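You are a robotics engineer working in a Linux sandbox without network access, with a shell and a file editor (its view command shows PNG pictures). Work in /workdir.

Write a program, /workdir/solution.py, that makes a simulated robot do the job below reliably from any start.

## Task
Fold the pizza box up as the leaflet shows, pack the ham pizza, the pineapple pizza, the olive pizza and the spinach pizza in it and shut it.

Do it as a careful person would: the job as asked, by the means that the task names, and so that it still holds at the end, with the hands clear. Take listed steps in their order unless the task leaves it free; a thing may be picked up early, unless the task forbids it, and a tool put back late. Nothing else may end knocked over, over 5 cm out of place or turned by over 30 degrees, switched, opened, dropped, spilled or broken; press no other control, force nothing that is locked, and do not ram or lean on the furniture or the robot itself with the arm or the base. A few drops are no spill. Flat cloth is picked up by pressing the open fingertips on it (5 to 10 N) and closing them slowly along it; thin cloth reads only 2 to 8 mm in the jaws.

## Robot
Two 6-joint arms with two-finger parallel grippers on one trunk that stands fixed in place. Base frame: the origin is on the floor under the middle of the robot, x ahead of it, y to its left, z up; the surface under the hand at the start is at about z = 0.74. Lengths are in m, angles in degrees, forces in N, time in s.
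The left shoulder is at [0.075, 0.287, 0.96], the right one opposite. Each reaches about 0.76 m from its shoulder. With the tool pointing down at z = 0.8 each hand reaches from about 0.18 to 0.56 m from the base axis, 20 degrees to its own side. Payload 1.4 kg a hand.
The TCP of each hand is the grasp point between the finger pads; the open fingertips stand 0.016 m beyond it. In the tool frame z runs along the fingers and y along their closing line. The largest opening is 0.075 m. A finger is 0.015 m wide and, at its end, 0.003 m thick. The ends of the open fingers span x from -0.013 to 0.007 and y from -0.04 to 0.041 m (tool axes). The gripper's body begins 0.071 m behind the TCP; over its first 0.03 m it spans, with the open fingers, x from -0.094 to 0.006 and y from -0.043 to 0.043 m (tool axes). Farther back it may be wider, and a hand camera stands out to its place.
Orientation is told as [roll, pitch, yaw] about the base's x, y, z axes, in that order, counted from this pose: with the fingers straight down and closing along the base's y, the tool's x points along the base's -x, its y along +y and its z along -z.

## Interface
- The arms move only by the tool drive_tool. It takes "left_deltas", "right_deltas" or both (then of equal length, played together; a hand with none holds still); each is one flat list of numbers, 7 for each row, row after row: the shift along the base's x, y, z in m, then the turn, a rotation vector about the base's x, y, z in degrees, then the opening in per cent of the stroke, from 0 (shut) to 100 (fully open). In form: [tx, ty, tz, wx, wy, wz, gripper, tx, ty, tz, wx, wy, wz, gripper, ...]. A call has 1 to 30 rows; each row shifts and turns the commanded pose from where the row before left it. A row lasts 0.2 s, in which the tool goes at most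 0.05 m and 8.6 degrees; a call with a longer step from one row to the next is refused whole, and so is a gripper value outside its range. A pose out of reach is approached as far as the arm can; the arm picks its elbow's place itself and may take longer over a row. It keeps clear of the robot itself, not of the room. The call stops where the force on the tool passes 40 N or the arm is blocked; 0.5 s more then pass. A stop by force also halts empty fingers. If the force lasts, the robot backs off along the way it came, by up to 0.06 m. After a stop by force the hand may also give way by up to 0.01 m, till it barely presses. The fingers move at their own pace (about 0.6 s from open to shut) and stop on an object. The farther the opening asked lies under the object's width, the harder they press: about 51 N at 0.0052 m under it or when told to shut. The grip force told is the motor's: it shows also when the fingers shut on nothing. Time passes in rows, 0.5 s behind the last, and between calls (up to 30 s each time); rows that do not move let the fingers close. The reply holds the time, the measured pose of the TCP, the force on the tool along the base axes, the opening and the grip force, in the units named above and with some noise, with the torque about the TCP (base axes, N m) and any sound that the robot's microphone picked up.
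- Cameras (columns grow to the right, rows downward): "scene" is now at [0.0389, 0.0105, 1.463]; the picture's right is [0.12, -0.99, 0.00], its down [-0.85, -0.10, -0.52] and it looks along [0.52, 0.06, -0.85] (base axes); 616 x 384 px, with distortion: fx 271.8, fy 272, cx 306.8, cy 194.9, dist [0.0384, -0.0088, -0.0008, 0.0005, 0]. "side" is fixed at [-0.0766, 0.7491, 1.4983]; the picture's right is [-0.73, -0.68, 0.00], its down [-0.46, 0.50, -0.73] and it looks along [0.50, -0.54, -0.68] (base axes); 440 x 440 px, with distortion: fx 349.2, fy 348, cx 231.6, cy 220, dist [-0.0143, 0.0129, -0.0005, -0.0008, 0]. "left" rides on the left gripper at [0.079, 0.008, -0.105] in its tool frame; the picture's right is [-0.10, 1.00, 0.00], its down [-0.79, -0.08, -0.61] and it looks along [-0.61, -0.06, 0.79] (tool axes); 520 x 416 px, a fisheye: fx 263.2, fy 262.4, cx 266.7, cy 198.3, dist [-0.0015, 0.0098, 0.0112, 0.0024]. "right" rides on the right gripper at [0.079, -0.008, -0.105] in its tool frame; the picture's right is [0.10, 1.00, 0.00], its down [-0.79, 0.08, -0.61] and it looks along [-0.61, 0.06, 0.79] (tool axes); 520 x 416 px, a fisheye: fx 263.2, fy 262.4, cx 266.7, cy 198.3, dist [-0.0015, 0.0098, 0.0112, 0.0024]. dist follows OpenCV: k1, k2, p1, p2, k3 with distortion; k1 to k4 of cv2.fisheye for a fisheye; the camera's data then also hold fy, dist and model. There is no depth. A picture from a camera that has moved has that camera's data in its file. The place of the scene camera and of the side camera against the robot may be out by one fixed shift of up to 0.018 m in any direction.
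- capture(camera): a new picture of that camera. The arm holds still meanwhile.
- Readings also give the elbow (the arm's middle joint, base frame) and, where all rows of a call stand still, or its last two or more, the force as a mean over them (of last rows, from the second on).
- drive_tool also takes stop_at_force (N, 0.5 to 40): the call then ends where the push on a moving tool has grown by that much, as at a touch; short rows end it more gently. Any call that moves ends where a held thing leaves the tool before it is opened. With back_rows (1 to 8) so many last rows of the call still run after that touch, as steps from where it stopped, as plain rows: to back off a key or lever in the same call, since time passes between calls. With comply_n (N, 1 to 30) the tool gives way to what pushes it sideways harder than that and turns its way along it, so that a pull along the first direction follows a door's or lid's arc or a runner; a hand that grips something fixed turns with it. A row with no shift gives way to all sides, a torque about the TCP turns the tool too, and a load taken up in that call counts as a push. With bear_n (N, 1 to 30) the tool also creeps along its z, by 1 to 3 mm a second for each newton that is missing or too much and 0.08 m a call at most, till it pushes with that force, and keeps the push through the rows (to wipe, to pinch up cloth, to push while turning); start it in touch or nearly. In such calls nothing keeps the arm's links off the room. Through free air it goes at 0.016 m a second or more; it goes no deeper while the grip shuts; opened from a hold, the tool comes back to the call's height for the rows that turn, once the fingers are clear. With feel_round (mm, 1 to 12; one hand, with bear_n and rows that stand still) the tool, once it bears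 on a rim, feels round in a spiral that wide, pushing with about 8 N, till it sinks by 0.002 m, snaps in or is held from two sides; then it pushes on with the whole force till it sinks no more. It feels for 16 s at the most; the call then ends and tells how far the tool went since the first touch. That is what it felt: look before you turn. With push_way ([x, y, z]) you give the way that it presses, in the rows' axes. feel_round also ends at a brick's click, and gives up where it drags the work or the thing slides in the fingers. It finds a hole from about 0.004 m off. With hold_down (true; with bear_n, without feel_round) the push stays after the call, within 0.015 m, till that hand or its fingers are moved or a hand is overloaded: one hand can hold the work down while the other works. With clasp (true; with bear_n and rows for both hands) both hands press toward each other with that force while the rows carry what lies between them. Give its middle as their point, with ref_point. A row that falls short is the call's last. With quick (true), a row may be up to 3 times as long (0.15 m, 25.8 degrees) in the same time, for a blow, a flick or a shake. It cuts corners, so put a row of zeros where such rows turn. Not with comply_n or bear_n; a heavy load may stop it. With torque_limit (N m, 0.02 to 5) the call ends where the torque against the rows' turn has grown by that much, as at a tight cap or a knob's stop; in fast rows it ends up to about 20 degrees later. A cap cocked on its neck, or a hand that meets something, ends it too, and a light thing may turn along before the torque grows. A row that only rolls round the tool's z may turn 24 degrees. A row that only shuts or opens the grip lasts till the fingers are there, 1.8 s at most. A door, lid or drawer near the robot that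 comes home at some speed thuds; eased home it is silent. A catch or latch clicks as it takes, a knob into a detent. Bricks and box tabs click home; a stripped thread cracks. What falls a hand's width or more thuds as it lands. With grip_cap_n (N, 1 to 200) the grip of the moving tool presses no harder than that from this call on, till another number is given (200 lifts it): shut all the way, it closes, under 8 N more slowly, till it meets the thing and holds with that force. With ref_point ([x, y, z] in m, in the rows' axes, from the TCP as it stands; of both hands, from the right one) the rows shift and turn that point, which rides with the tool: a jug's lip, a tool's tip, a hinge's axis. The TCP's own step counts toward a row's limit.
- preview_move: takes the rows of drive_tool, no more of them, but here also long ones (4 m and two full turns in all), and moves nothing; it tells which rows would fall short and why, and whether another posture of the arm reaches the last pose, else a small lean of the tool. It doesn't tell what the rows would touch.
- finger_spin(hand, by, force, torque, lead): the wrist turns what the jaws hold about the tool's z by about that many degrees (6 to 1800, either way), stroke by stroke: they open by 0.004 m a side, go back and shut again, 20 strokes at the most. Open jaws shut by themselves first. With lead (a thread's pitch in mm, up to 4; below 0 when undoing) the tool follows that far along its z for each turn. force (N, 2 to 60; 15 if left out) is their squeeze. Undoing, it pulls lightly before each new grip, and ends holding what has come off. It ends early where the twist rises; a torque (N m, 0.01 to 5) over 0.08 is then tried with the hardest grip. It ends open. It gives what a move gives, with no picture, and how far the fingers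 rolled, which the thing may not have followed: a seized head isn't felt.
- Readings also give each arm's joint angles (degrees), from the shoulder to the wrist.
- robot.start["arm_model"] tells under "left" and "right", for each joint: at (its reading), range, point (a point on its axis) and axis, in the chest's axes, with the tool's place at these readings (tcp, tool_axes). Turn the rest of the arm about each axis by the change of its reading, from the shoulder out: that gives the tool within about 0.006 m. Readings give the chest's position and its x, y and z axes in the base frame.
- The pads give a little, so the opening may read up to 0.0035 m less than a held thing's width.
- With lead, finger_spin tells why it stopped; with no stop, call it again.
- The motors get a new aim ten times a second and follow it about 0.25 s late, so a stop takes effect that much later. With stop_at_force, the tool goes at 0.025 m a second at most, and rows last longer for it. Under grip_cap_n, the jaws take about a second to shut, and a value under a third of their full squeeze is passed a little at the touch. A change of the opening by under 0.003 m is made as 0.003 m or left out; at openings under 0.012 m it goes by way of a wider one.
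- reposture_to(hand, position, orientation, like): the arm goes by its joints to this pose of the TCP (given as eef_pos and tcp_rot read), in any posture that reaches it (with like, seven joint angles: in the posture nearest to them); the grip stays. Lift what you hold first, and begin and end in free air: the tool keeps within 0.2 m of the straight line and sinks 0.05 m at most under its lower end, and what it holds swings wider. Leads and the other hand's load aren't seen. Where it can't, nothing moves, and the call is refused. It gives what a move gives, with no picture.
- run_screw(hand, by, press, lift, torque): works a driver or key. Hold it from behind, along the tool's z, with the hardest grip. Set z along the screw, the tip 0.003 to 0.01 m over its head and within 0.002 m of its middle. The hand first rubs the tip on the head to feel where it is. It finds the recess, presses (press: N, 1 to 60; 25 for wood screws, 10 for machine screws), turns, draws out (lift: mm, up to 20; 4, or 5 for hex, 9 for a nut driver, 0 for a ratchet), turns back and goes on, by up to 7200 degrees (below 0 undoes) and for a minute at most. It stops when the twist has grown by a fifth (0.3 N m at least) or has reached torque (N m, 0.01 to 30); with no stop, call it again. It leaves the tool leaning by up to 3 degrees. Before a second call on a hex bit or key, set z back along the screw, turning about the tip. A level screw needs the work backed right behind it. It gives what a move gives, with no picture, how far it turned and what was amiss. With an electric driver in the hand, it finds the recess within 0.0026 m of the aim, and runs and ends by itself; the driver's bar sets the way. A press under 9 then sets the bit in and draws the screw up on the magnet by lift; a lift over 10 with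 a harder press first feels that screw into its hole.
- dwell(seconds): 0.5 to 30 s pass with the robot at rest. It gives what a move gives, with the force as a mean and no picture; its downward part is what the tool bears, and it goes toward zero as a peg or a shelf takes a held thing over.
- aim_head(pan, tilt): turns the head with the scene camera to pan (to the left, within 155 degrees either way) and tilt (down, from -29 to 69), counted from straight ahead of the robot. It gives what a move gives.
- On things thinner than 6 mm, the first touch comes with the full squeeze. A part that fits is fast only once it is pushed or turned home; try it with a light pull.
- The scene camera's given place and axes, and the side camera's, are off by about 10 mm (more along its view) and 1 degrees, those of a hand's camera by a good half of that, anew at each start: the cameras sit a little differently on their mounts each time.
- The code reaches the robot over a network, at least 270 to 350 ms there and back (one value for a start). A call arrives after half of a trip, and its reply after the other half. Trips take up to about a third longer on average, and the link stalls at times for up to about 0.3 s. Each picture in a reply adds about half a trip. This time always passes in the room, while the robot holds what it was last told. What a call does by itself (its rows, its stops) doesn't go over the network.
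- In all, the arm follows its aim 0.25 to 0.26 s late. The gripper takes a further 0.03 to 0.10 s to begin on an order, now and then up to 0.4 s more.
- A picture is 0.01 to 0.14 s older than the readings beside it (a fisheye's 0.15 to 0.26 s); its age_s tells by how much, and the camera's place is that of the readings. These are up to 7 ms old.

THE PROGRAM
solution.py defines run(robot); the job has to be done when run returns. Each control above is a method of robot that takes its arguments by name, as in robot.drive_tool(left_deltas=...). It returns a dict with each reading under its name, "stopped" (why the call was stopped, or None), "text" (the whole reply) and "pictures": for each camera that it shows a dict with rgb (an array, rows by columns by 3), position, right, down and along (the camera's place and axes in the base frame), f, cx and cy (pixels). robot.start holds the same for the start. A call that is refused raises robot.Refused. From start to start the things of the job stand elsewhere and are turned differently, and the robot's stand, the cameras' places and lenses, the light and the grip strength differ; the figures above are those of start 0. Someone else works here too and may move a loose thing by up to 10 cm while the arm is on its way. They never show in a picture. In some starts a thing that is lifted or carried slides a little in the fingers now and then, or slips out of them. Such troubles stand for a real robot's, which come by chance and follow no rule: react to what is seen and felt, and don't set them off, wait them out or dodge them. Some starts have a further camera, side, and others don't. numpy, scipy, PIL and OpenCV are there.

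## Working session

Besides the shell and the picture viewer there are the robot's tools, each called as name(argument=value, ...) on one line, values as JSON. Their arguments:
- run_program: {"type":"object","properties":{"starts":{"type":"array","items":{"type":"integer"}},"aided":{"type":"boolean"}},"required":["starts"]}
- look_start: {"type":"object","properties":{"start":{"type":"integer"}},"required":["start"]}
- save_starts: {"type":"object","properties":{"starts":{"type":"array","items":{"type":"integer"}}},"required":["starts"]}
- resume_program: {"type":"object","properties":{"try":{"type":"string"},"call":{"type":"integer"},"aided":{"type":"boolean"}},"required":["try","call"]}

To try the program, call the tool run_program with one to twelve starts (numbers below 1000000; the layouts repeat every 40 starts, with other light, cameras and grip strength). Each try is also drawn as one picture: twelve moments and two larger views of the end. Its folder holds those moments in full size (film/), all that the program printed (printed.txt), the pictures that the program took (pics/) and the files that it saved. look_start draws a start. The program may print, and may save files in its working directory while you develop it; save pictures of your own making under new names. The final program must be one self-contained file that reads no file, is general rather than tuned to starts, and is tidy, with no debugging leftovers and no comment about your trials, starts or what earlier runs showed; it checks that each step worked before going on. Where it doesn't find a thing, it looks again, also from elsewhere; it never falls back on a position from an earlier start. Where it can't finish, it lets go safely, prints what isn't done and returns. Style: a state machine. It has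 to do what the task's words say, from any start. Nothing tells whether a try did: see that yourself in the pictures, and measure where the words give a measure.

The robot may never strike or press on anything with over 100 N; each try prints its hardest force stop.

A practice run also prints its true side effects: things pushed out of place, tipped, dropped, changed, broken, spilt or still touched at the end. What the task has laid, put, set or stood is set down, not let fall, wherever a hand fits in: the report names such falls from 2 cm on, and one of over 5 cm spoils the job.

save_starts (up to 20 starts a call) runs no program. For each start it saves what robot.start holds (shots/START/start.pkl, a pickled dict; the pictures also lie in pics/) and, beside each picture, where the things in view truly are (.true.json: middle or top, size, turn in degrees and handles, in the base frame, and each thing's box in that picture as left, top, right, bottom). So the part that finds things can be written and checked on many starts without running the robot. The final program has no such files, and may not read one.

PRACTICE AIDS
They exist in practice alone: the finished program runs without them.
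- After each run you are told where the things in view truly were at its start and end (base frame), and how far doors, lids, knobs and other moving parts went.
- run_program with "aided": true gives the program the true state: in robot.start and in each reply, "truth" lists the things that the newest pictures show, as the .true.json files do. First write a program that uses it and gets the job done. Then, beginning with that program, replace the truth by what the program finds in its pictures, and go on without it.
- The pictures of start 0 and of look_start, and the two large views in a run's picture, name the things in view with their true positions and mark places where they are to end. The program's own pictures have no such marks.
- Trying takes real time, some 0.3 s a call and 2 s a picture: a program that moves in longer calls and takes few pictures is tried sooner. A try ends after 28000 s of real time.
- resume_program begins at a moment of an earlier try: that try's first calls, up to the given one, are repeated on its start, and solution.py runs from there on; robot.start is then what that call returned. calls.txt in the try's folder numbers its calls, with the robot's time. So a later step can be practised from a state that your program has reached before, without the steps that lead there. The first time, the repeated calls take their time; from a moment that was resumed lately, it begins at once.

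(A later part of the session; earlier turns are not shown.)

run_program(starts=[0,2,7,18,26,33], aided=true)

```text
start 0: the program crashed; ended at 1585 s after 723 calls; force stops 0; side effects: pizza board was pushed out of place; picture: runs/070_start0/film.png
truly, at the start (base frame, m): pizza box middle [0.373, 0.142, 0.741], turned -92.0 degrees; ham pizza middle [0.41, -0.065, 0.759], turned 70.0 degrees; pizza box inside top [0.374, 0.142, 0.743], turned -92.0 degrees; pineapple pizza middle [0.379, -0.15, 0.759], turned 140.0 degrees; olive pizza middle [0.494, -0.096, 0.759], turned -150.0 degrees; spinach pizza middle [0.463, -0.181, 0.759], turned -80.0 degrees; small beech board middle [0.437, -0.123, 0.745], turned 70.0 degrees; pizza box right front ear middle [0.254, 0.028, 0.741], turned to -0.0 degrees (shut 90.0, open 0.0); pizza box front wall middle [0.26, 0.146, 0.741], turned to -0.0 degrees (shut 90.0, open 0.0); pizza box wall top middle [0.232, 0.147, 0.741], turned to -0.0 degrees (shut 90.0, open 0.0); pizza box inner wall middle [0.205, 0.148, 0.741], turned to 0.0 degrees (shut 90.0, open 0.0); pizza box right side middle [0.369, 0.024, 0.741], turned to 0.0 degrees (shut 90.0, open 0.0); pizza box left front ear middle [0.262, 0.264, 0.741], turned to -0.0 degrees (shut 90.0, open 0.0); pizza box left side middle [0.376, 0.261, 0.741], turned to 0.0 degrees (shut 90.0, open 0.0); napkin middle [0.536, -0.398, 0.759], its own corners [[0.519, -0.476, 0.741], [0.457, -0.378, 0.741], [0.627, -0.301, 0.741], [0.66, -0.479, 0.741]], 32% lying open; pizza box right back ear middle [0.482, 0.021, 0.741], turned to 0.0 degrees (shut 90.0, open 0.0)
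truly, at the end (base frame, m): pizza box middle [0.313, 0.068, 0.742], turned -80.0 degrees; ham pizza middle [0.444, -0.245, 0.759], turned 89.0 degrees; pizza box inside top [0.314, 0.069, 0.743], turned -80.0 degrees; pineapple pizza middle [0.41, -0.284, 0.759], turned 111.0 degrees; olive pizza middle [0.527, -0.232, 0.759], turned -138.0 degrees; spinach pizza middle [0.503, -0.278, 0.759], turned -78.0 degrees; pizza box left side middle [0.297, 0.162, 0.766], turned to 87.6 degrees (shut 90.0, open 0.0); napkin middle [0.537, -0.399, 0.758], its own corners [[0.519, -0.476, 0.741], [0.457, -0.378, 0.741], [0.631, -0.295, 0.742], [0.66, -0.479, 0.741]], 31% lying open; pizza box left front ear middle [0.216, 0.119, 0.767], turned to 87.7 degrees (shut 90.0, open 0.0); pizza box left back ear middle [0.386, 0.15, 0.767], turned to 89.0 degrees (shut 90.0, open 0.0); small beech board middle [0.471, -0.215, 0.745], turned 80.0 degrees; box leaflet middle [0.638, 0.548, 0.873], turned -75.0 degrees; pizza box left lid wing middle [0.519, 0.193, 0.76], turned to 94.0 degrees (shut 90.0, open 0.0); pizza box inner wall middle [0.218, 0.052, 0.79], turned to 88.2 degrees (shut 90.0, open 0.0)
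truly, parts that move: pizza box right front ear turns from 90 (shut) to 0 (open) degrees: -0 at the start, -21.1 to 145.1 on the way, 85 at the end; pizza box front wall turns from 90 (shut) to 0 (open) degrees: -0 at the start, -0.2 to 90.5 on the way, 52.1 at the end; pizza box wall top turns from 90 (shut) to 0 (open) degrees: -0 at the start, -2.1 to 60.6 on the way, 29.5 at the end; pizza box inner wall turns from 90 (shut) to 0 (open) degrees: 0 at the start, -0.1 to 149.3 on the way, 88.2 at the end; pizza box right side turns from 90 (shut) to 0 (open) degrees: 0 at the start, 0 to 145.3 on the way, 86.7 at the end; pizza box left front ear turns from 90 (shut) to 0 (open) degrees: -0 at the start, -24.5 to 149.2 on the way, 87.7 at the end; pizza box left side turns from 90 (shut) to 0 (open) degrees: 0 at the start, 0 to 146.5 on the way, 87.6 at the end; pizza box right back ear turns from 90 (shut) to 0 (open) degrees: 0 at the start, -21.5 to 156.7 on the way, 91.6 at the end
ine 203, in _run_module_as_main
  File "<frozen runpy>", line 88, in _run_code
  File "solution.py", line 1644, in run
    job.run()
    ~~~~~~~^^
  File "solution.py", line 1266, in run
    self.step()
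    ~~~~~~~~~^^
  File "solution.py", line 1631, in step
    old = s.state; super().step(); tr = s.truth()
                   ~~~~~~~~~~~~^^
  File "solution.py", line 1273, in step
    self.state = getattr(self, self.state.name.lower())()
                 ~~~~~~~~~~~~~~~~~~~~~~~~~~~~~~~~~~~~~~^^
  File "solution.py", line 1447, in back_wall
    back = self.arrange([BackWall()], [slots(*SLOT_PLACES[0]), slots(*SLOT_PLACES[-1])])
  File "solution.py", line 1626, in arrange
    s.checkpoint(); w = super().arrange(ways, later)
                        ~~~~~~~~~~~~~~~^^^^^^^^^^^^^
  File "solution.py", line 1212, in arrange
    better, placing, grip = self.best_placing(ways, later)
                            ~~~~~~~~~~~~~~~~~^^^^^^^^^^^^^
  File "solution.py", line 1201, in best_placing
    handles = [np.minimum(self.room({'left': [grip]}, placings), self.room({'left': [grip]}, solids=lid)) + 6 for grip in grips]
                          ~~~~~~~~~^^^^^^^^^^^^^^^^^^^^^^^^^^^^
  File "solution.py", line 1186, in room
    return np.min([self.arms[hand].room_for(poses, frames, [*self.things.values(), *solids]) for hand, poses in needs.items()], 0)
                   ~~~~~~~~~~~~~~~~~~~~~~~~^^^^^^^^^^^^^^^^^^^^^^^^^^^^^^^^^^^^^^^^^^^^^^^^^
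  File "solution.py", line 709, in room_for
    readings, miss = self.solve(origins + turned(axes, places), axes @ tools, points)
                     ~~~~~~~~~~^^^^^^^^^^^^^^^^^^^^^^^^^^^^^^^^^^^^^^^^^^^^^^^^^^^^^^
  File "solution.py", line 688, in solve
    joints, miss = self.chain.inverse(places, tools, guess if guess is None else guess + self.offset, points, self.limits + self.offset)
                   ~~~~~~~~~~~~~~~~~~^^^^^^^^^^^^^^^^^^^^^^^^^^^^^^^^^^^^^^^^^^^^^^^^^^^^^^^^^^^^^^^^^^^^^^^^^^^^^^^^^^^^^^^^^^^^^^^^^^^
  File "solution.py", line 120, in inverse
    if np.abs(error).max() < 0.05:
       ~~~~~~~~~~~~~~~~~^^
    return umr_maximum(a, axis, None, out, keepdims, initial, where)
ValueError: zero-size array to reduction operation maximum which has no identity

start 2: the program ran to its end; ended at 1669 s after 800 calls; force stops 3, the hardest at 40 N; side effects: none; picture: runs/070_start2/film.png
truly, at the start (base frame, m): pizza box middle [0.351, 0.068, 0.741], turned -86.0 degrees; ham pizza middle [0.399, -0.24, 0.759], turned -173.0 degrees; pizza box inside top [0.353, 0.068, 0.743], turned -86.0 degrees; pineapple pizza middle [0.489, -0.229, 0.759], turned -103.0 degrees; olive pizza middle [0.389, -0.15, 0.759], turned -33.0 degrees; spinach pizza middle [0.478, -0.139, 0.759], turned 37.0 degrees; small beech board middle [0.439, -0.189, 0.745], turned -173.0 degrees; pizza box front wall middle [0.238, 0.061, 0.741], turned to -0.0 degrees (shut 90.0, open 0.0); pizza box wall top middle [0.211, 0.059, 0.741], turned to -0.0 degrees (shut 90.0, open 0.0); pizza box inner wall middle [0.184, 0.057, 0.741], turned to 0.0 degrees (shut 90.0, open 0.0); pizza box left front ear middle [0.229, 0.178, 0.741], turned to -0.0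 degrees (shut 90.0, open 0.0); pizza box right side middle [0.359, -0.05, 0.741], turned to 0.0 degrees (shut 90.0, open 0.0); pizza box left side middle [0.344, 0.186, 0.741], turned to 0.0 degrees (shut 90.0, open 0.0); pizza box right front ear middle [0.244, -0.057, 0.741], turned to -0.0 degrees (shut 90.0, open 0.0); pizza box right back ear middle [0.472, -0.043, 0.741], turned to 0.0 degrees (shut 90.0, open 0.0); pizza box back wall middle [0.465, 0.075, 0.741], turned to -0.0 degrees (shut 90.0, open 0.0)
truly, at the end (base frame, m): pizza box middle [0.306, 0.186, 0.742], turned -121.0 degrees; ham pizza middle [0.261, 0.172, 0.752], turned 159.0 degrees; pizza box inside top [0.308, 0.185, 0.743], turned -121.0 degrees; pineapple pizza middle [0.314, 0.141, 0.752], turned -130.0 degrees; olive pizza middle [0.356, 0.198, 0.752], turned -62.0 degrees; spinach pizza middle [0.298, 0.231, 0.752], turned 9.0 degrees; pizza box left front ear middle [0.261, 0.331, 0.765], turned to -9.4 degrees (shut 90.0, open 0.0); pizza box inner wall middle [0.183, 0.261, 0.77], turned to 81.5 degrees (shut 90.0, open 0.0); pizza box left side middle [0.356, 0.268, 0.766], turned to 86.3 degrees (shut 90.0, open 0.0); box leaflet middle [0.535, 0.457, 0.873], turned -82.0 degrees; pizza box wall top middle [0.186, 0.259, 0.746], turned to 2.4 degrees (shut 90.0, open 0.0); pizza box front wall middle [0.21, 0.245, 0.744], turned to 4.9 degrees (shut 90.0, open 0.0); pizza box left back ear middle [0.454, 0.212, 0.765], turned to -7.9 degrees (shut 90.0, open 0.0); pizza box right front ear middle [0.149, 0.149, 0.756], turned to -1.4 degrees (shut 90.0, open 0.0); napkin middle [0.536, -0.498, 0.759], its own corners [[0.519, -0.576, 0.741], [0.457, -0.478, 0.741], [0.627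, -0.401, 0.741], [0.66, -0.579, 0.741]], 32% lying open; pizza box right side middle [0.247, 0.09, 0.756], turned to 37.7 degrees (shut 90.0, open 0.0)
truly, parts that move: pizza box front wall turns from 90 (shut) to 0 (open) degrees: -0 at the start, -0.4 to 26.3 on the way, 4.9 at the end; pizza box wall top turns from 90 (shut) to 0 (open) degrees: -0 at the start, -1.5 to 15.2 on the way, 2.4 at the end; pizza box inner wall turns from 90 (shut) to 0 (open) degrees: 0 at the start, 0 to 146.4 on the way, 81.5 at the end; pizza box left front ear turns from 90 (shut) to 0 (open) degrees: -0 at the start, -21.6 to -0 on the way, -9.4 at the end; pizza box right side turns from 90 (shut) to 0 (open) degrees: 0 at the start, 0 to 80.8 on the way, 37.7 at the end; pizza box left side turns from 90 (shut) to 0 (open) degrees: 0 at the start, 0 to 145.4 on the way, 86.3 at the end; pizza box right front ear turns from 90 (shut) to 0 (open) degrees: -0 at the start, -1.4 to -0 on the way, -1.4 at the end; pizza box right back ear turns from 90 (shut) to 0 (open) degrees: 0 at the start, -2.8 to 0.2 on the way, -0.8 at the end
 (the readings are from after the stop); the commanded pose is now the measured one
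  at call 136 ls=85 rs=46 lfe=-7 lbe=-8
Setback in raising the side walls: stopped in row 2 (left hand): the force on the tool passed its limit at 40 N (the readings are from after the stop); the commanded pose is now the measured one
  at call 155 ls=128 rs=46 lfe=-7 lbe=-8
SKIP SIDES
SECOND_HAND 356s [314 80 0] ls=86 rs=46 lfe=-7 lbe=-8
Setback in folding the ears in: the right back ear does not stay in
  at call 277 ls=86 rs=36 lfe=-8 lbe=-8
Setback in folding the ears in: the right back ear does not stay in
  at call 334 ls=86 rs=36 lfe=-8 lbe=-8
SKIP EARS
INNER_WALL 941s [455 65 6] rs=37 wt=3 iw=87
Setback in raising the front wall and locking the inner wall over the ears: the tabs have not clicked into their slots
  at call 488 ls=80 rs=37 lfe=-10 lbe=-8 fw=6 wt=3 iw=88
Setback in raising the front wall and locking the inner wall over the ears: the tabs have not clicked into their slots
  at call 532 ls=86 rs=38 lfe=-10 lbe=-8 fw=5 wt=2 iw=84
SKIP FRONT_WALL
Setback in folding up the wings and the flap of the lid: left hand out of reach, approached as far as the arm can: row 6 (row 6: joint 4 at its end (1 is at the shoulder); short by 0.012 m and 0.0 degrees)
  at call 611 ls=85 rs=38 lfe=-10 lbe=-8 fw=6 wt=4 iw=87 lw=88
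Setback in folding up the wings and the flap of the lid: stopped in row 5 (left hand): the arm was blocked (hand on something outside); the commanded pose is now the measured one
  at call 648 ls=86 rs=38 lfe=-10 lbe=-8 fw=5 wt=3 iw=86 lw=88
SKIP LID_EDGES
Setback in raising the back wall: the back wall is not where it should be
  at call 668 ls=86 rs=38 lfe=-9 lbe=-8 fw=5 wt=2 iw=82 lw=88
Setback in raising the back wall: the back wall is not where it should be
  at call 679 ls=86 rs=38 lfe=-9 lbe=-8 fw=5 wt=2 iw=82 lw=88
SKIP BACK_WALL
Setback in packing the pizzas: the pizza is not in the jaws
  at call 728 ls=86 rs=38 lfe=-9 lbe=-8 fw=5 wt=2 iw=82 lw=88
PACK 1581s [343 86 -3] lfe=-9 fw=5 iw=82 lw=88
Setback in shutting the lid: left hand out of reach, approached as far as the arm can: row 14 (row 14: joint 4 at its end (1 is at the shoulder); short by 0.015 m and 6.0 degrees)
  at call 781 ls=86 rs=38 lfe=-9 lbe=-8 fw=5 wt=2 iw=82 lw=88
Setback in shutting the lid: stopped in row 7 (left hand): the arm was blocked (hand on something outside); the commanded pose is now the measured one
  at call 795 ls=86 rs=38 lfe=-9 lbe=-8 fw=5 wt=2 iw=82 lw=88

start 7: the program crashed; ended at 1553 s after 733 calls; force stops 0; side effects: pizza box right front ear is still touched; picture: runs/070_start7/film.png
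truly, at the start (base frame, m): pizza box middle [0.293, 0.25, 0.741], turned -96.0 degrees; ham pizza middle [0.468, -0.015, 0.759], turned 41.0 degrees; pizza box inside top [0.295, 0.25, 0.743], turned -96.0 degrees; pineapple pizza middle [0.401, -0.075, 0.759], turned 111.0 degrees; olive pizza middle [0.528, -0.083, 0.759], turned -179.0 degrees; spinach pizza middle [0.46, -0.142, 0.759], turned -109.0 degrees; pizza box back wall middle [0.406, 0.237, 0.741], turned to -0.0 degrees (shut 90.0, open 0.0); pizza box right side middle [0.28, 0.132, 0.741], turned to 0.0 degrees (shut 90.0, open 0.0); pizza box right back ear middle [0.392, 0.12, 0.741], turned to 0.0 degrees (shut 90.0, open 0.0); pizza box left side middle [0.306, 0.367, 0.741], turned to 0.0 degrees (shut 90.0, open 0.0); pizza box front wall middle [0.18, 0.262, 0.741], turned to -0.0 degrees (shut 90.0, open 0.0); pizza box left back ear middle [0.418, 0.355, 0.741], turned to 0.0 degrees (shut 90.0, open 0.0); pizza box right front ear middle [0.166, 0.145, 0.741], turned to -0.0 degrees (shut 90.0, open 0.0); pizza box lid middle [0.513, 0.225, 0.741], turned to 0.0 degrees (shut 90.0, open 0.0); pizza box wall top middle [0.153, 0.265, 0.741], turned to -0.0 degrees (shut 90.0, open 0.0); pizza box right lid wing middle [0.504, 0.117, 0.741], turned to 0.0 degrees (shut 90.0, open 0.0)
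truly, at the end (base frame, m): pizza box middle [0.126, 0.194, 0.741], turned -86.0 degrees; ham pizza middle [0.468, -0.016, 0.759], turned 41.0 degrees; pizza box inside top [0.127, 0.195, 0.743], turned -86.0 degrees; pineapple pizza middle [0.4, -0.075, 0.759], turned 111.0 degrees; olive pizza middle [0.527, -0.083, 0.759], turned -179.0 degrees; spinach pizza middle [0.46, -0.143, 0.759], turned -109.0 degrees; pizza box left back ear middle [0.206, 0.269, 0.767], turned to 91.8 degrees (shut 90.0, open 0.0); pizza box left lid wing middle [0.343, 0.299, 0.76], turned to 88.5 degrees (shut 90.0, open 0.0); pizza box left side middle [0.119, 0.29, 0.766], turned to 86.5 degrees (shut 90.0, open 0.0); pizza box back wall middle [0.239, 0.202, 0.742], turned to -0.1 degrees (shut 90.0, open 0.0); pizza box left front ear middle [0.005, 0.287, 0.765], turned to -10.4 degrees (shut 90.0, open 0.0); pizza box lid middle [0.346, 0.209, 0.742], turned to 0.1 degrees (shut 90.0, open 0.0); napkin middle [0.536, -0.348, 0.759], its own corners [[0.519, -0.426, 0.741], [0.457, -0.328, 0.741], [0.628, -0.251, 0.741], [0.66, -0.429, 0.741]], 32% lying open; pizza box right back ear middle [0.22, 0.132, 0.767], turned to 80.9 degrees (shut 90.0, open 0.0); pizza box lid flap middle [0.444, 0.216, 0.755], turned to 44.9 degrees (shut 90.0, open 0.0); pizza box front wall middle [0.013, 0.187, 0.744], turned to 5.4 degrees (shut 90.0, open 0.0)
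truly, parts that move: pizza box back wall turns from 90 (shut) to 0 (open) degrees: -0 at the start, -1.7 to 0.5 on the way, -0.1 at the end; pizza box right side turns from 90 (shut) to 0 (open) degrees: 0 at the start, 0 to 161.6 on the way, 86.9 at the end; pizza box right back ear turns from 90 (shut) to 0 (open) degrees: 0 at the start, -78.9 to 160.5 on the way, 80.9 at the end; pizza box left side turns from 90 (shut) to 0 (open) degrees: 0 at the start, 0 to 146.3 on the way, 86.5 at the end; pizza box front wall turns from 90 (shut) to 0 (open) degrees: -0 at the start, -0.7 to 23 on the way, 5.4 at the end; pizza box left back ear turns from 90 (shut) to 0 (open) degrees: 0 at the start, -24.3 to 157.5 on the way, 91.8 at the end; pizza box right front ear turns from 90 (shut) to 0 (open) degrees: -0 at the start, -140 to 0.2 on the way, -81.9 at the end; pizza box lid turns from 90 (shut) to 0 (open) degrees: 0 at the start, -0.2 to 0.2 on the way, 0.1 at the end
module>
  File "solution.py", line 1644, in run
    job.run()
    ~~~~~~~^^
  File "solution.py", line 1266, in run
    self.step()
    ~~~~~~~~~^^
  File "solution.py", line 1631, in step
    old = s.state; super().step(); tr = s.truth()
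                   ~~~~~~~~~~~~^^
  File "solution.py", line 1273, in step
    self.state = getattr(self, self.state.name.lower())()
                 ~~~~~~~~~~~~~~~~~~~~~~~~~~~~~~~~~~~~~~^^
  File "solution.py", line 1443, in lid_edges
    self.fold(flaps, steps[k + 1:])
    ~~~~~~~~~^^^^^^^^^^^^^^^^^^^^^^
  File "solution.py", line 1332, in fold
    flap, goal = self.arrange(flaps, later), flaps[0].goal
                 ~~~~~~~~~~~~^^^^^^^^^^^^^^
  File "solution.py", line 1626, in arrange
    s.checkpoint(); w = super().arrange(ways, later)
                        ~~~~~~~~~~~~~~~^^^^^^^^^^^^^
  File "solution.py", line 1212, in arrange
    better, placing, grip = self.best_placing(ways, later)
                            ~~~~~~~~~~~~~~~~~^^^^^^^^^^^^^
  File "solution.py", line 1201, in best_placing
    handles = [np.minimum(self.room({'left': [grip]}, placings), self.room({'left': [grip]}, solids=lid)) + 6 for grip in grips]
                          ~~~~~~~~~^^^^^^^^^^^^^^^^^^^^^^^^^^^^
  File "solution.py", line 1186, in room
    return np.min([self.arms[hand].room_for(poses, frames, [*self.things.values(), *solids]) for hand, poses in needs.items()], 0)
                   ~~~~~~~~~~~~~~~~~~~~~~~~^^^^^^^^^^^^^^^^^^^^^^^^^^^^^^^^^^^^^^^^^^^^^^^^^
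  File "solution.py", line 709, in room_for
    readings, miss = self.solve(origins + turned(axes, places), axes @ tools, points)
                     ~~~~~~~~~~^^^^^^^^^^^^^^^^^^^^^^^^^^^^^^^^^^^^^^^^^^^^^^^^^^^^^^
  File "solution.py", line 688, in solve
    joints, miss = self.chain.inverse(places, tools, guess if guess is None else guess + self.offset, points, self.limits + self.offset)
                   ~~~~~~~~~~~~~~~~~~^^^^^^^^^^^^^^^^^^^^^^^^^^^^^^^^^^^^^^^^^^^^^^^^^^^^^^^^^^^^^^^^^^^^^^^^^^^^^^^^^^^^^^^^^^^^^^^^^^^
  File "solution.py", line 120, in inverse
    if np.abs(error).max() < 0.05:
       ~~~~~~~~~~~~~~~~~^^
    return umr_maximum(a, axis, None, out, keepdims, initial, where)
ValueError: zero-size array to reduction operation maximum which has no identity

start 18: the program crashed; ended at 1566 s after 719 calls; force stops 2, the hardest at 40 N; side effects: none; picture: runs/070_start18/film.png
truly, at the start (base frame, m): pizza box middle [0.393, 0.075, 0.741], turned -92.0 degrees; ham pizza middle [0.483, -0.153, 0.759], turned -2.0 degrees; pizza box inside top [0.395, 0.075, 0.743], turned -92.0 degrees; pineapple pizza middle [0.394, -0.15, 0.759], turned 68.0 degrees; olive pizza middle [0.48, -0.242, 0.759], turned 138.0 degrees; spinach pizza middle [0.391, -0.239, 0.759], turned -152.0 degrees; pizza box wall top middle [0.252, 0.079, 0.741], turned to -0.0 degrees (shut 90.0, open 0.0); pizza box front wall middle [0.28, 0.078, 0.741], turned to -0.0 degrees (shut 90.0, open 0.0); pizza box inner wall middle [0.225, 0.08, 0.741], turned to 0.0 degrees (shut 90.0, open 0.0); pizza box right front ear middle [0.275, -0.04, 0.741], turned to -0.0 degrees (shut 90.0, open 0.0); small beech board middle [0.437, -0.196, 0.745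], turned -2.0 degrees; pizza box left front ear middle [0.281, 0.196, 0.741], turned to -0.0 degrees (shut 90.0, open 0.0); pizza box right side middle [0.39, -0.043, 0.741], turned to 0.0 degrees (shut 90.0, open 0.0); pizza box left side middle [0.396, 0.193, 0.741], turned to 0.0 degrees (shut 90.0, open 0.0); pizza box back wall middle [0.506, 0.072, 0.741], turned to -0.0 degrees (shut 90.0, open 0.0); pizza box right back ear middle [0.502, -0.046, 0.741], turned to 0.0 degrees (shut 90.0, open 0.0)
truly, at the end (base frame, m): pizza box middle [0.194, 0.163, 0.742], turned -100.0 degrees; ham pizza middle [0.483, -0.153, 0.759], turned -1.0 degrees; pizza box inside top [0.195, 0.162, 0.743], turned -100.0 degrees; pineapple pizza middle [0.393, -0.151, 0.759], turned 68.0 degrees; olive pizza middle [0.481, -0.243, 0.759], turned 139.0 degrees; spinach pizza middle [0.391, -0.241, 0.759], turned -152.0 degrees; pizza box left front ear middle [0.109, 0.294, 0.765], turned to -42.3 degrees (shut 90.0, open 0.0); pizza box left side middle [0.211, 0.256, 0.766], turned to 88.8 degrees (shut 90.0, open 0.0); pizza box left back ear middle [0.309, 0.263, 0.765], turned to -69.1 degrees (shut 90.0, open 0.0); box leaflet middle [0.513, 0.438, 0.873], turned -96.0 degrees; napkin middle [0.536, -0.498, 0.759], its own corners [[0.519, -0.576, 0.741], [0.457, -0.478, 0.741], [0.627, -0.401, 0.741], [0.66, -0.579, 0.741]], 32% lying open; pizza box inner wall middle [0.048, 0.189, 0.77], turned to 72.4 degrees (shut 90.0, open 0.0); pizza box left lid wing middle [0.43, 0.21, 0.76], turned to 92.5 degrees (shut 90.0, open 0.0); pizza box front wall middle [0.082, 0.183, 0.744], turned to 4.8 degrees (shut 90.0, open 0.0); pizza box wall top middle [0.056, 0.188, 0.746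], turned to 1.8 degrees (shut 90.0, open 0.0); small beech board middle [0.437, -0.197, 0.745], turned -1.0 degrees
truly, parts that move: pizza box wall top turns from 90 (shut) to 0 (open) degrees: -0 at the start, -0.1 to 15.7 on the way, 1.8 at the end; pizza box front wall turns from 90 (shut) to 0 (open) degrees: -0 at the start, -1.1 to 21.5 on the way, 4.8 at the end; pizza box inner wall turns from 90 (shut) to 0 (open) degrees: 0 at the start, -0.1 to 140.6 on the way, 72.4 at the end; pizza box right front ear turns from 90 (shut) to 0 (open) degrees: -0 at the start, -25 to 110.7 on the way, 42.3 at the end; pizza box left front ear turns from 90 (shut) to 0 (open) degrees: -0 at the start, -78.9 to -0 on the way, -42.3 at the end; pizza box right side turns from 90 (shut) to 0 (open) degrees: 0 at the start, 0 to 146.7 on the way, 81.4 at the end; pizza box left side turns from 90 (shut) to 0 (open) degrees: 0 at the start, 0 to 161.5 on the way, 88.8 at the end; pizza box back wall turns from 90 (shut) to 0 (open) degrees: -0 at the start, -1.7 to 0.6 on the way, -0 at the end
module>
  File "solution.py", line 1644, in run
    job.run()
    ~~~~~~~^^
  File "solution.py", line 1266, in run
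    self.step()
    ~~~~~~~~~^^
  File "solution.py", line 1631, in step
    old = s.state; super().step(); tr = s.truth()
                   ~~~~~~~~~~~~^^
  File "solution.py", line 1273, in step
    self.state = getattr(self, self.state.name.lower())()
                 ~~~~~~~~~~~~~~~~~~~~~~~~~~~~~~~~~~~~~~^^
  File "solution.py", line 1443, in lid_edges
    self.fold(flaps, steps[k + 1:])
    ~~~~~~~~~^^^^^^^^^^^^^^^^^^^^^^
  File "solution.py", line 1332, in fold
    flap, goal = self.arrange(flaps, later), flaps[0].goal
                 ~~~~~~~~~~~~^^^^^^^^^^^^^^
  File "solution.py", line 1626, in arrange
    s.checkpoint(); w = super().arrange(ways, later)
                        ~~~~~~~~~~~~~~~^^^^^^^^^^^^^
  File "solution.py", line 1212, in arrange
    better, placing, grip = self.best_placing(ways, later)
                            ~~~~~~~~~~~~~~~~~^^^^^^^^^^^^^
  File "solution.py", line 1201, in best_placing
    handles = [np.minimum(self.room({'left': [grip]}, placings), self.room({'left': [grip]}, solids=lid)) + 6 for grip in grips]
                          ~~~~~~~~~^^^^^^^^^^^^^^^^^^^^^^^^^^^^
  File "solution.py", line 1186, in room
    return np.min([self.arms[hand].room_for(poses, frames, [*self.things.values(), *solids]) for hand, poses in needs.items()], 0)
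                   ~~~~~~~~~~~~~~~~~~~~~~~~^^^^^^^^^^^^^^^^^^^^^^^^^^^^^^^^^^^^^^^^^^^^^^^^^
  File "solution.py", line 709, in room_for
    readings, miss = self.solve(origins + turned(axes, places), axes @ tools, points)
                     ~~~~~~~~~~^^^^^^^^^^^^^^^^^^^^^^^^^^^^^^^^^^^^^^^^^^^^^^^^^^^^^^
  File "solution.py", line 688, in solve
    joints, miss = self.chain.inverse(places, tools, guess if guess is None else guess + self.offset, points, self.limits + self.offset)
                   ~~~~~~~~~~~~~~~~~~^^^^^^^^^^^^^^^^^^^^^^^^^^^^^^^^^^^^^^^^^^^^^^^^^^^^^^^^^^^^^^^^^^^^^^^^^^^^^^^^^^^^^^^^^^^^^^^^^^^
  File "solution.py", line 120, in inverse
    if np.abs(error).max() < 0.05:
       ~~~~~~~~~~~~~~~~~^^
    return umr_maximum(a, axis, None, out, keepdims, initial, where)
ValueError: zero-size array to reduction operation maximum which has no identity

start 26: the program ran to its end; ended at 1753 s after 805 calls; force stops 2, the hardest at 40 N; side effects: pizza board was pushed out of place; picture: runs/070_start26/film.png
truly, at the start (base frame, m): pizza box middle [0.379, 0.2, 0.741], turned -106.0 degrees; ham pizza middle [0.477, -0.109, 0.759], turned 102.0 degrees; pizza box inside top [0.381, 0.199, 0.743], turned -106.0 degrees; pineapple pizza middle [0.495, -0.197, 0.759], turned 172.0 degrees; olive pizza middle [0.565, -0.091, 0.759], turned -118.0 degrees; spinach pizza middle [0.583, -0.179, 0.759], turned -48.0 degrees; pizza box right side middle [0.347, 0.086, 0.741], turned to 0.0 degrees (shut 90.0, open 0.0); pizza box right front ear middle [0.237, 0.118, 0.741], turned to -0.0 degrees (shut 90.0, open 0.0); pizza box front wall middle [0.27, 0.231, 0.741], turned to -0.0 degrees (shut 90.0, open 0.0); pizza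 box wall top middle [0.244, 0.238, 0.741], turned to -0.0 degrees (shut 90.0, open 0.0); pizza box inner wall middle [0.218, 0.245, 0.741], turned to -0.0 degrees (shut 90.0, open 0.0); pizza box right back ear middle [0.456, 0.056, 0.741], turned to 0.0 degrees (shut 90.0, open 0.0); pizza box back wall middle [0.488, 0.169, 0.741], turned to -0.0 degrees (shut 90.0, open 0.0); pizza box left side middle [0.411, 0.314, 0.741], turned to 0.0 degrees (shut 90.0, open 0.0); pizza box left front ear middle [0.301, 0.345, 0.741], turned to -0.0 degrees (shut 90.0, open 0.0); pizza box left back ear middle [0.52, 0.283, 0.741], turned to 0.0 degrees (shut 90.0, open 0.0)
truly, at the end (base frame, m): pizza box middle [0.32, 0.152, 0.741], turned -73.0 degrees; ham pizza middle [0.342, 0.192, 0.752], turned 125.0 degrees; pizza box inside top [0.322, 0.153, 0.743], turned -73.0 degrees; pineapple pizza middle [0.369, 0.126, 0.752], turned -165.0 degrees; olive pizza middle [0.281, 0.173, 0.752], turned -92.0 degrees; spinach pizza middle [0.371, 0.062, 0.763], turned 14.0 degrees; pizza box left side middle [0.292, 0.243, 0.766], turned to 87.1 degrees (shut 90.0, open 0.0); pizza box left back ear middle [0.381, 0.242, 0.767], turned to 93.3 degrees (shut 90.0, open 0.0); pizza box left front ear middle [0.216, 0.189, 0.767], turned to 83.4 degrees (shut 90.0, open 0.0); pizza box left lid wing middle [0.506, 0.31, 0.759], turned to 72.7 degrees (shut 90.0, open 0.0); pizza box inner wall middle [0.196, 0.113, 0.793], turned to 69.6 degrees (shut 90.0, open 0.0); pizza box wall top middle [0.194, 0.112, 0.768], turned to 3.1 degrees (shut 90.0, open 0.0); pizza box front wall middle [0.216, 0.119, 0.754], turned to 31.3 degrees (shut 90.0, open 0.0); pizza box back wall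 middle [0.429, 0.186, 0.741], turned to 0.0 degrees (shut 90.0, open 0.0)
truly, parts that move: pizza box right side turns from 90 (shut) to 0 (open) degrees: 0 at the start, 0 to 146.7 on the way, 37.5 at the end; pizza box right front ear turns from 90 (shut) to 0 (open) degrees: -0 at the start, -25.1 to 112.2 on the way, 60.9 at the end; pizza box front wall turns from 90 (shut) to 0 (open) degrees: -0 at the start, -0.4 to 78 on the way, 31.3 at the end; pizza box wall top turns from 90 (shut) to 0 (open) degrees: -0 at the start, -0.6 to 16.9 on the way, 3.1 at the end; pizza box inner wall turns from 90 (shut) to 0 (open) degrees: -0 at the start, -0.1 to 134.6 on the way, 69.6 at the end; pizza box right back ear turns from 90 (shut) to 0 (open) degrees: 0 at the start, -25.6 to 165.9 on the way, 95.3 at the end; pizza box back wall turns from 90 (shut) to 0 (open) degrees: -0 at the start, -1 to 2.1 on the way, 0 at the end; pizza box left side turns from 90 (shut) to 0 (open) degrees: 0 at the start, 0 to 145.8 on the way, 87.1 at the end
SURVEY 42s [379 200 -16] 
SIDES 300s [383 200 -16] ls=86 rs=87 lfe=-8 rfe=-9 lbe=-8 rbe=-10
SECOND_HAND 347s [330 218 -30] 
EARS 789s [441 112 -2] lfe=84 rfe=60 lbe=94 rbe=98
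INNER_WALL 910s [447 112 -2] lfe=80 wt=5 iw=78
Setback in raising the front wall and locking the inner wall over the ears: stopped in row 3 (right hand): the force on the tool passed its limit at 40 N (the readings are from after the stop); the commanded pose is now the measured one
  at call 440 ls=86 rs=75 lfe=81 rfe=60 lbe=94 rbe=98 fw=15 wt=4 iw=78
Setback in raising the front wall and locking the inner wall over the ears: the inner wall has not rolled over
  at call 470 ls=83 rs=74 lfe=87 rfe=108 lbe=94 rbe=96 fw=78 wt=3 iw=93
SKIP FRONT_WALL
Setback in folding up the wings and the flap of the lid: the left wing does not stay up
  at call 586 ls=83 rs=68 lfe=83 rfe=61 lbe=93 rbe=95 fw=38 wt=3 iw=78
Setback in folding up the wings and the flap of the lid: stopped in row 5 (left hand): the force on the tool passed its limit at 40 N (the readings are from after the stop); the commanded pose is now the measured one
  at call 634 ls=83 rs=71 lfe=83 rfe=61 lbe=93 rbe=95 fw=38 wt=3 iw=78 lw=146
SKIP LID_EDGES
Setback in raising the back wall: the back wall has not risen
  at call 666 ls=87 rs=71 lfe=83 rfe=62 lbe=93 rbe=95 fw=36 wt=3 iw=78 lw=74
Setback in raising the back wall: the back wall has not risen
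  at call 689 ls=87 rs=71 lfe=83 rfe=62 lbe=93 rbe=95 fw=36 wt=3 iw=78 lw=73
SKIP BACK_WALL
PACK 1646s [300 182 15] rs=30 lfe=83 rbe=95 fw=37 iw=80 lw=73
Setback in shutting the lid: the box is not where it should be
  at call 769 ls=87 rs=31 lfe=83 rfe=61 lbe=93 rbe=95 fw=37 wt=5 iw=80 lw=73
SHUT 1751s [320 152 17] rs=38 fw=31 iw=70

start 33: the program crashed; ended at 1181 s after 540 calls; force stops 4, the hardest at 40 N; side effects: pizza box inner is still touched; picture: runs/070_start33/film.png
truly, at the start (base frame, m): pizza box middle [0.349, 0.211, 0.741], turned -90.0 degrees; ham pizza middle [0.31, -0.027, 0.759], turned 91.0 degrees; pizza box inside top [0.351, 0.211, 0.743], turned -90.0 degrees; pineapple pizza middle [0.312, -0.117, 0.759], turned 161.0 degrees; olive pizza middle [0.4, -0.025, 0.759], turned -129.0 degrees; spinach pizza middle [0.402, -0.115, 0.759], turned -59.0 degrees; small beech board middle [0.356, -0.071, 0.745], turned 91.0 degrees; pizza box front wall middle [0.236, 0.212, 0.741], turned to -0.0 degrees (shut 90.0, open 0.0); pizza box left side middle [0.349, 0.33, 0.741], turned to 0.0 degrees (shut 90.0, open 0.0); pizza box wall top middle [0.208, 0.212, 0.741], turned to -0.0 degrees (shut 90.0, open 0.0); pizza box right side middle [0.349, 0.093, 0.741], turned to 0.0 degrees (shut 90.0, open 0.0); pizza box back wall middle [0.462, 0.211, 0.741], turned to -0.0 degrees (shut 90.0, open 0.0); pizza box left front ear middle [0.234, 0.33, 0.741], turned to -0.0 degrees (shut 90.0, open 0.0); pizza box inner wall middle [0.182, 0.212, 0.741], turned to 0.0 degrees (shut 90.0, open 0.0); pizza box right front ear middle [0.234, 0.094, 0.741], turned to -0.0 degrees (shut 90.0, open 0.0); pizza box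 left back ear middle [0.462, 0.329, 0.741], turned to 0.0 degrees (shut 90.0, open 0.0)
truly, at the end (base frame, m): pizza box middle [0.198, 0.201, 0.742], turned -79.0 degrees; ham pizza middle [0.31, -0.027, 0.759], turned 91.0 degrees; pizza box inside top [0.2, 0.201, 0.743], turned -79.0 degrees; pineapple pizza middle [0.312, -0.117, 0.759], turned 161.0 degrees; olive pizza middle [0.4, -0.025, 0.759], turned -129.0 degrees; spinach pizza middle [0.402, -0.115, 0.759], turned -59.0 degrees; pizza box left side middle [0.181, 0.294, 0.766], turned to 87.8 degrees (shut 90.0, open 0.0); pizza box left back ear middle [0.29, 0.32, 0.765], turned to -11.4 degrees (shut 90.0, open 0.0); pizza box back wall middle [0.31, 0.222, 0.742], turned to -0.0 degrees (shut 90.0, open 0.0); pizza box left front ear middle [0.067, 0.28, 0.765], turned to -13.1 degrees (shut 90.0, open 0.0); pizza box front wall middle [0.087, 0.18, 0.744], turned to 6.1 degrees (shut 90.0, open 0.0); pizza box left lid wing middle [0.399, 0.349, 0.742], turned to 0.2 degrees (shut 90.0, open 0.0); pizza box inner wall middle [0.062, 0.175, 0.771], turned to 92.0 degrees (shut 90.0, open 0.0); pizza box right side middle [0.218, 0.098, 0.763], turned to 62.0 degrees (shut 90.0, open 0.0); pizza box wall top middle [0.061, 0.175, 0.747], turned to 3.2 degrees (shut 90.0, open 0.0); pizza box lid middle [0.416, 0.242, 0.741], turned to 0.0 degrees (shut 90.0, open 0.0)
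truly, parts that move: pizza box front wall turns from 90 (shut) to 0 (open) degrees: -0 at the start, -0.5 to 22.1 on the way, 6.1 at the end; pizza box left side turns from 90 (shut) to 0 (open) degrees: 0 at the start, 0 to 147.7 on the way, 87.8 at the end; pizza box wall top turns from 90 (shut) to 0 (open) degrees: -0 at the start, -2.6 to 15.8 on the way, 3.2 at the end; pizza box right side turns from 90 (shut) to 0 (open) degrees: 0 at the start, 0 to 161.7 on the way, 62 at the end; pizza box back wall turns from 90 (shut) to 0 (open) degrees: -0 at the start, -2 to 1.2 on the way, -0 at the end; pizza box left front ear turns from 90 (shut) to 0 (open) degrees: -0 at the start, -27.8 to -0 on the way, -13.1 at the end; pizza box inner wall turns from 90 (shut) to 0 (open) degrees: 0 at the start, 0 to 151.2 on the way, 92 at the end; pizza box right front ear turns from 90 (shut) to 0 (open) degrees: -0 at the start, -78.9 to 0.1 on the way, -8.1 at the end
ine 203, in _run_module_as_main
  File "<frozen runpy>", line 88, in _run_code
  File "solution.py", line 1644, in run
    job.run()
    ~~~~~~~^^
  File "solution.py", line 1266, in run
    self.step()
    ~~~~~~~~~^^
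  File "solution.py", line 1631, in step
    old = s.state; super().step(); tr = s.truth()
                   ~~~~~~~~~~~~^^
  File "solution.py", line 1273, in step
    self.state = getattr(self, self.state.name.lower())()
                 ~~~~~~~~~~~~~~~~~~~~~~~~~~~~~~~~~~~~~~^^
  File "solution.py", line 1447, in back_wall
    back = self.arrange([BackWall()], [slots(*SLOT_PLACES[0]), slots(*SLOT_PLACES[-1])])
  File "solution.py", line 1626, in arrange
    s.checkpoint(); w = super().arrange(ways, later)
                        ~~~~~~~~~~~~~~~^^^^^^^^^^^^^
  File "solution.py", line 1212, in arrange
    better, placing, grip = self.best_placing(ways, later)
                            ~~~~~~~~~~~~~~~~~^^^^^^^^^^^^^
  File "solution.py", line 1201, in best_placing
    handles = [np.minimum(self.room({'left': [grip]}, placings), self.room({'left': [grip]}, solids=lid)) + 6 for grip in grips]
                          ~~~~~~~~~^^^^^^^^^^^^^^^^^^^^^^^^^^^^
  File "solution.py", line 1186, in room
    return np.min([self.arms[hand].room_for(poses, frames, [*self.things.values(), *solids]) for hand, poses in needs.items()], 0)
                   ~~~~~~~~~~~~~~~~~~~~~~~~^^^^^^^^^^^^^^^^^^^^^^^^^^^^^^^^^^^^^^^^^^^^^^^^^
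  File "solution.py", line 709, in room_for
    readings, miss = self.solve(origins + turned(axes, places), axes @ tools, points)
                     ~~~~~~~~~~^^^^^^^^^^^^^^^^^^^^^^^^^^^^^^^^^^^^^^^^^^^^^^^^^^^^^^
  File "solution.py", line 688, in solve
    joints, miss = self.chain.inverse(places, tools, guess if guess is None else guess + self.offset, points, self.limits + self.offset)
                   ~~~~~~~~~~~~~~~~~~^^^^^^^^^^^^^^^^^^^^^^^^^^^^^^^^^^^^^^^^^^^^^^^^^^^^^^^^^^^^^^^^^^^^^^^^^^^^^^^^^^^^^^^^^^^^^^^^^^^
  File "solution.py", line 120, in inverse
    if np.abs(error).max() < 0.05:
       ~~~~~~~~~~~~~~~~~^^
    return umr_maximum(a, axis, None, out, keepdims, initial, where)
ValueError: zero-size array to reduction operation maximum which has no identity
```

```bash
cd /workdir; for s in 7 18 33; do echo "--- $s"; grep -v "^  File\|^   " runs/070_start$s/printed.txt | cut -c1-170 | head -14; done; echo; cat runs/070_start0/printed.txt | head -14 | cut -c1-170;  head -3 runs/070_start2/printed.txt | cut -c1-170
```

```text
--- 7
SURVEY 40s [293 250 -6] 
SIDES 290s [298 244 -6] ls=86 rs=96 lfe=-9 rfe=-45 lbe=-9 rbe=-45
SECOND_HAND 338s [275 223 -9] 
Setback in folding the ears in: right hand out of reach, approached as far as the arm can: row 10 (row 10: the arm would meet the robot's body; short by 0.004 m and 0.0 d
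  at call 218 ls=87 rs=86 lfe=-9 rfe=-45 lbe=-9 rbe=160
EARS 696s [440 185 4] rs=85 rfe=-83 lbe=94 rbe=88
INNER_WALL 818s [448 186 3] wt=4 iw=84
Setback in raising the front wall and locking the inner wall over the ears: the tabs have not clicked into their slots
  at call 436 ls=82 rs=85 lfe=-11 rfe=-83 lbe=93 rbe=81 fw=4 wt=2 iw=77
Setback in raising the front wall and locking the inner wall over the ears: the tabs have not clicked into their slots
  at call 480 ls=87 rs=86 lfe=-11 rfe=-82 lbe=93 rbe=81 fw=5 wt=2 iw=76
SKIP FRONT_WALL
Setback in folding up the wings and the flap of the lid: the flap does not stay up
  at call 727 ls=86 rs=87 lfe=-11 rfe=-82 lbe=92 rbe=81 fw=6 wt=4 iw=91 lw=88 rw=81 flap=45
--- 18
SURVEY 46s [393 75 -2] 
SIDES 308s [404 102 -4] ls=95 rs=87 lfe=-44 rfe=-9 lbe=-45 rbe=-10
SECOND_HAND 354s [313 121 -20] ls=90
Setback in folding the ears in: stopped in row 2 (left hand): the force on the tool passed its limit at 40 N (the readings are from after the stop); the commanded pose is
  at call 211 ls=90 rs=81 lfe=-44 rfe=-10 lbe=-45 rbe=97
Setback in folding the ears in: the right front ear does not stay in
  at call 342 ls=88 rs=88 lfe=-44 rfe=66 lbe=-83 rbe=96
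SKIP EARS
INNER_WALL 993s [433 51 11] lfe=-42 rfe=66 lbe=-68 rbe=96 wt=4 iw=83
Setback in raising the front wall and locking the inner wall over the ears: the tabs have not clicked into their slots
  at call 485 ls=90 rs=88 lfe=-42 rfe=54 lbe=-68 rbe=95 fw=4 wt=2 iw=72
Setback in raising the front wall and locking the inner wall over the ears: the tabs have not clicked into their slots
  at call 529 ls=90 rs=82 lfe=-42 rfe=42 lbe=-68 rbe=94 fw=4 iw=71
SKIP FRONT_WALL
--- 33
SURVEY 43s [349 211 0] 
Setback in raising the side walls: stopped in row 9 (left hand): the force on the tool passed its limit at 40 N (the readings are from after the stop); the commanded pose
  at call 36 ls=14
Setback in raising the side walls: the right side does not stay up
  at call 212 ls=87 rs=97 lfe=-11 rfe=-45 lbe=-11 rbe=-45
SKIP SIDES
SECOND_HAND 519s [286 222 -19] ls=88 rs=96 lfe=-11 rfe=-45 lbe=-11 rbe=-45
Setback in folding the ears in: stopped in row 6 (right hand): the force on the tool passed its limit at 40 N (the readings are from after the stop); the commanded pose i
  at call 275 ls=88 rs=84 lfe=-11 rfe=-45 lbe=-11 rbe=-45
Setback in folding the ears in: stopped in row 7 (right hand): the force on the tool passed its limit at 40 N (the readings are from after the stop); the commanded pose i
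  at call 337 ls=88 rs=87 lfe=-11 rfe=-45 lbe=-11 rbe=3
SKIP EARS
INNER_WALL 890s [425 203 9] rs=87 rbe=3 iw=90
Setback in raising the front wall and locking the inner wall over the ears: stopped in row 2 (left hand): the force on the tool passed its limit at 40 N (the readings are

SURVEY 43s [373 142 -2] 
SIDES 319s [341 178 -19] ls=87 rs=87 lfe=-9 rfe=-7 lbe=-9 rbe=-7
SECOND_HAND 369s [317 215 -29] 
EARS 769s [436 135 0] lfe=89 rfe=86 lbe=96 rbe=93
INNER_WALL 954s [483 156 8] lfe=85 wt=3 iw=89
Setback in raising the front wall and locking the inner wall over the ears: the inner wall has not rolled over
  at call 477 ls=86 rs=84 lfe=88 rfe=111 lbe=96 rbe=92 fw=80 iw=105
Setback in raising the front wall and locking the inner wall over the ears: stopped in row 14 (left hand): the arm was blocked (hand on something outside); the commanded 
  at call 526 ls=88 rs=88 lfe=90 rfe=90 lbe=95 rbe=92 fw=90 wt=61 iw=114
SKIP FRONT_WALL
LID_EDGES 1533s [187 87 15] lfe=88 fw=52 wt=29 iw=87 lw=94 rw=84 flap=76
Setback in raising the back wall: the back wall is not where it should be
  at call 718 ls=88 rs=87 lfe=88 rfe=85 lbe=89 rbe=92 fw=52 wt=30 iw=88 lw=94 rw=84 flap=76
Traceback (most recent call last):
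SURVEY 41s [351 68 4] 
Setback in raising the side walls: stopped in row 3 (left hand): the force on the tool passed its limit at 40 N (the readings are from after the stop); the commanded pose
  at call 136 ls=85 rs=46 lfe=-7 lbe=-8
```

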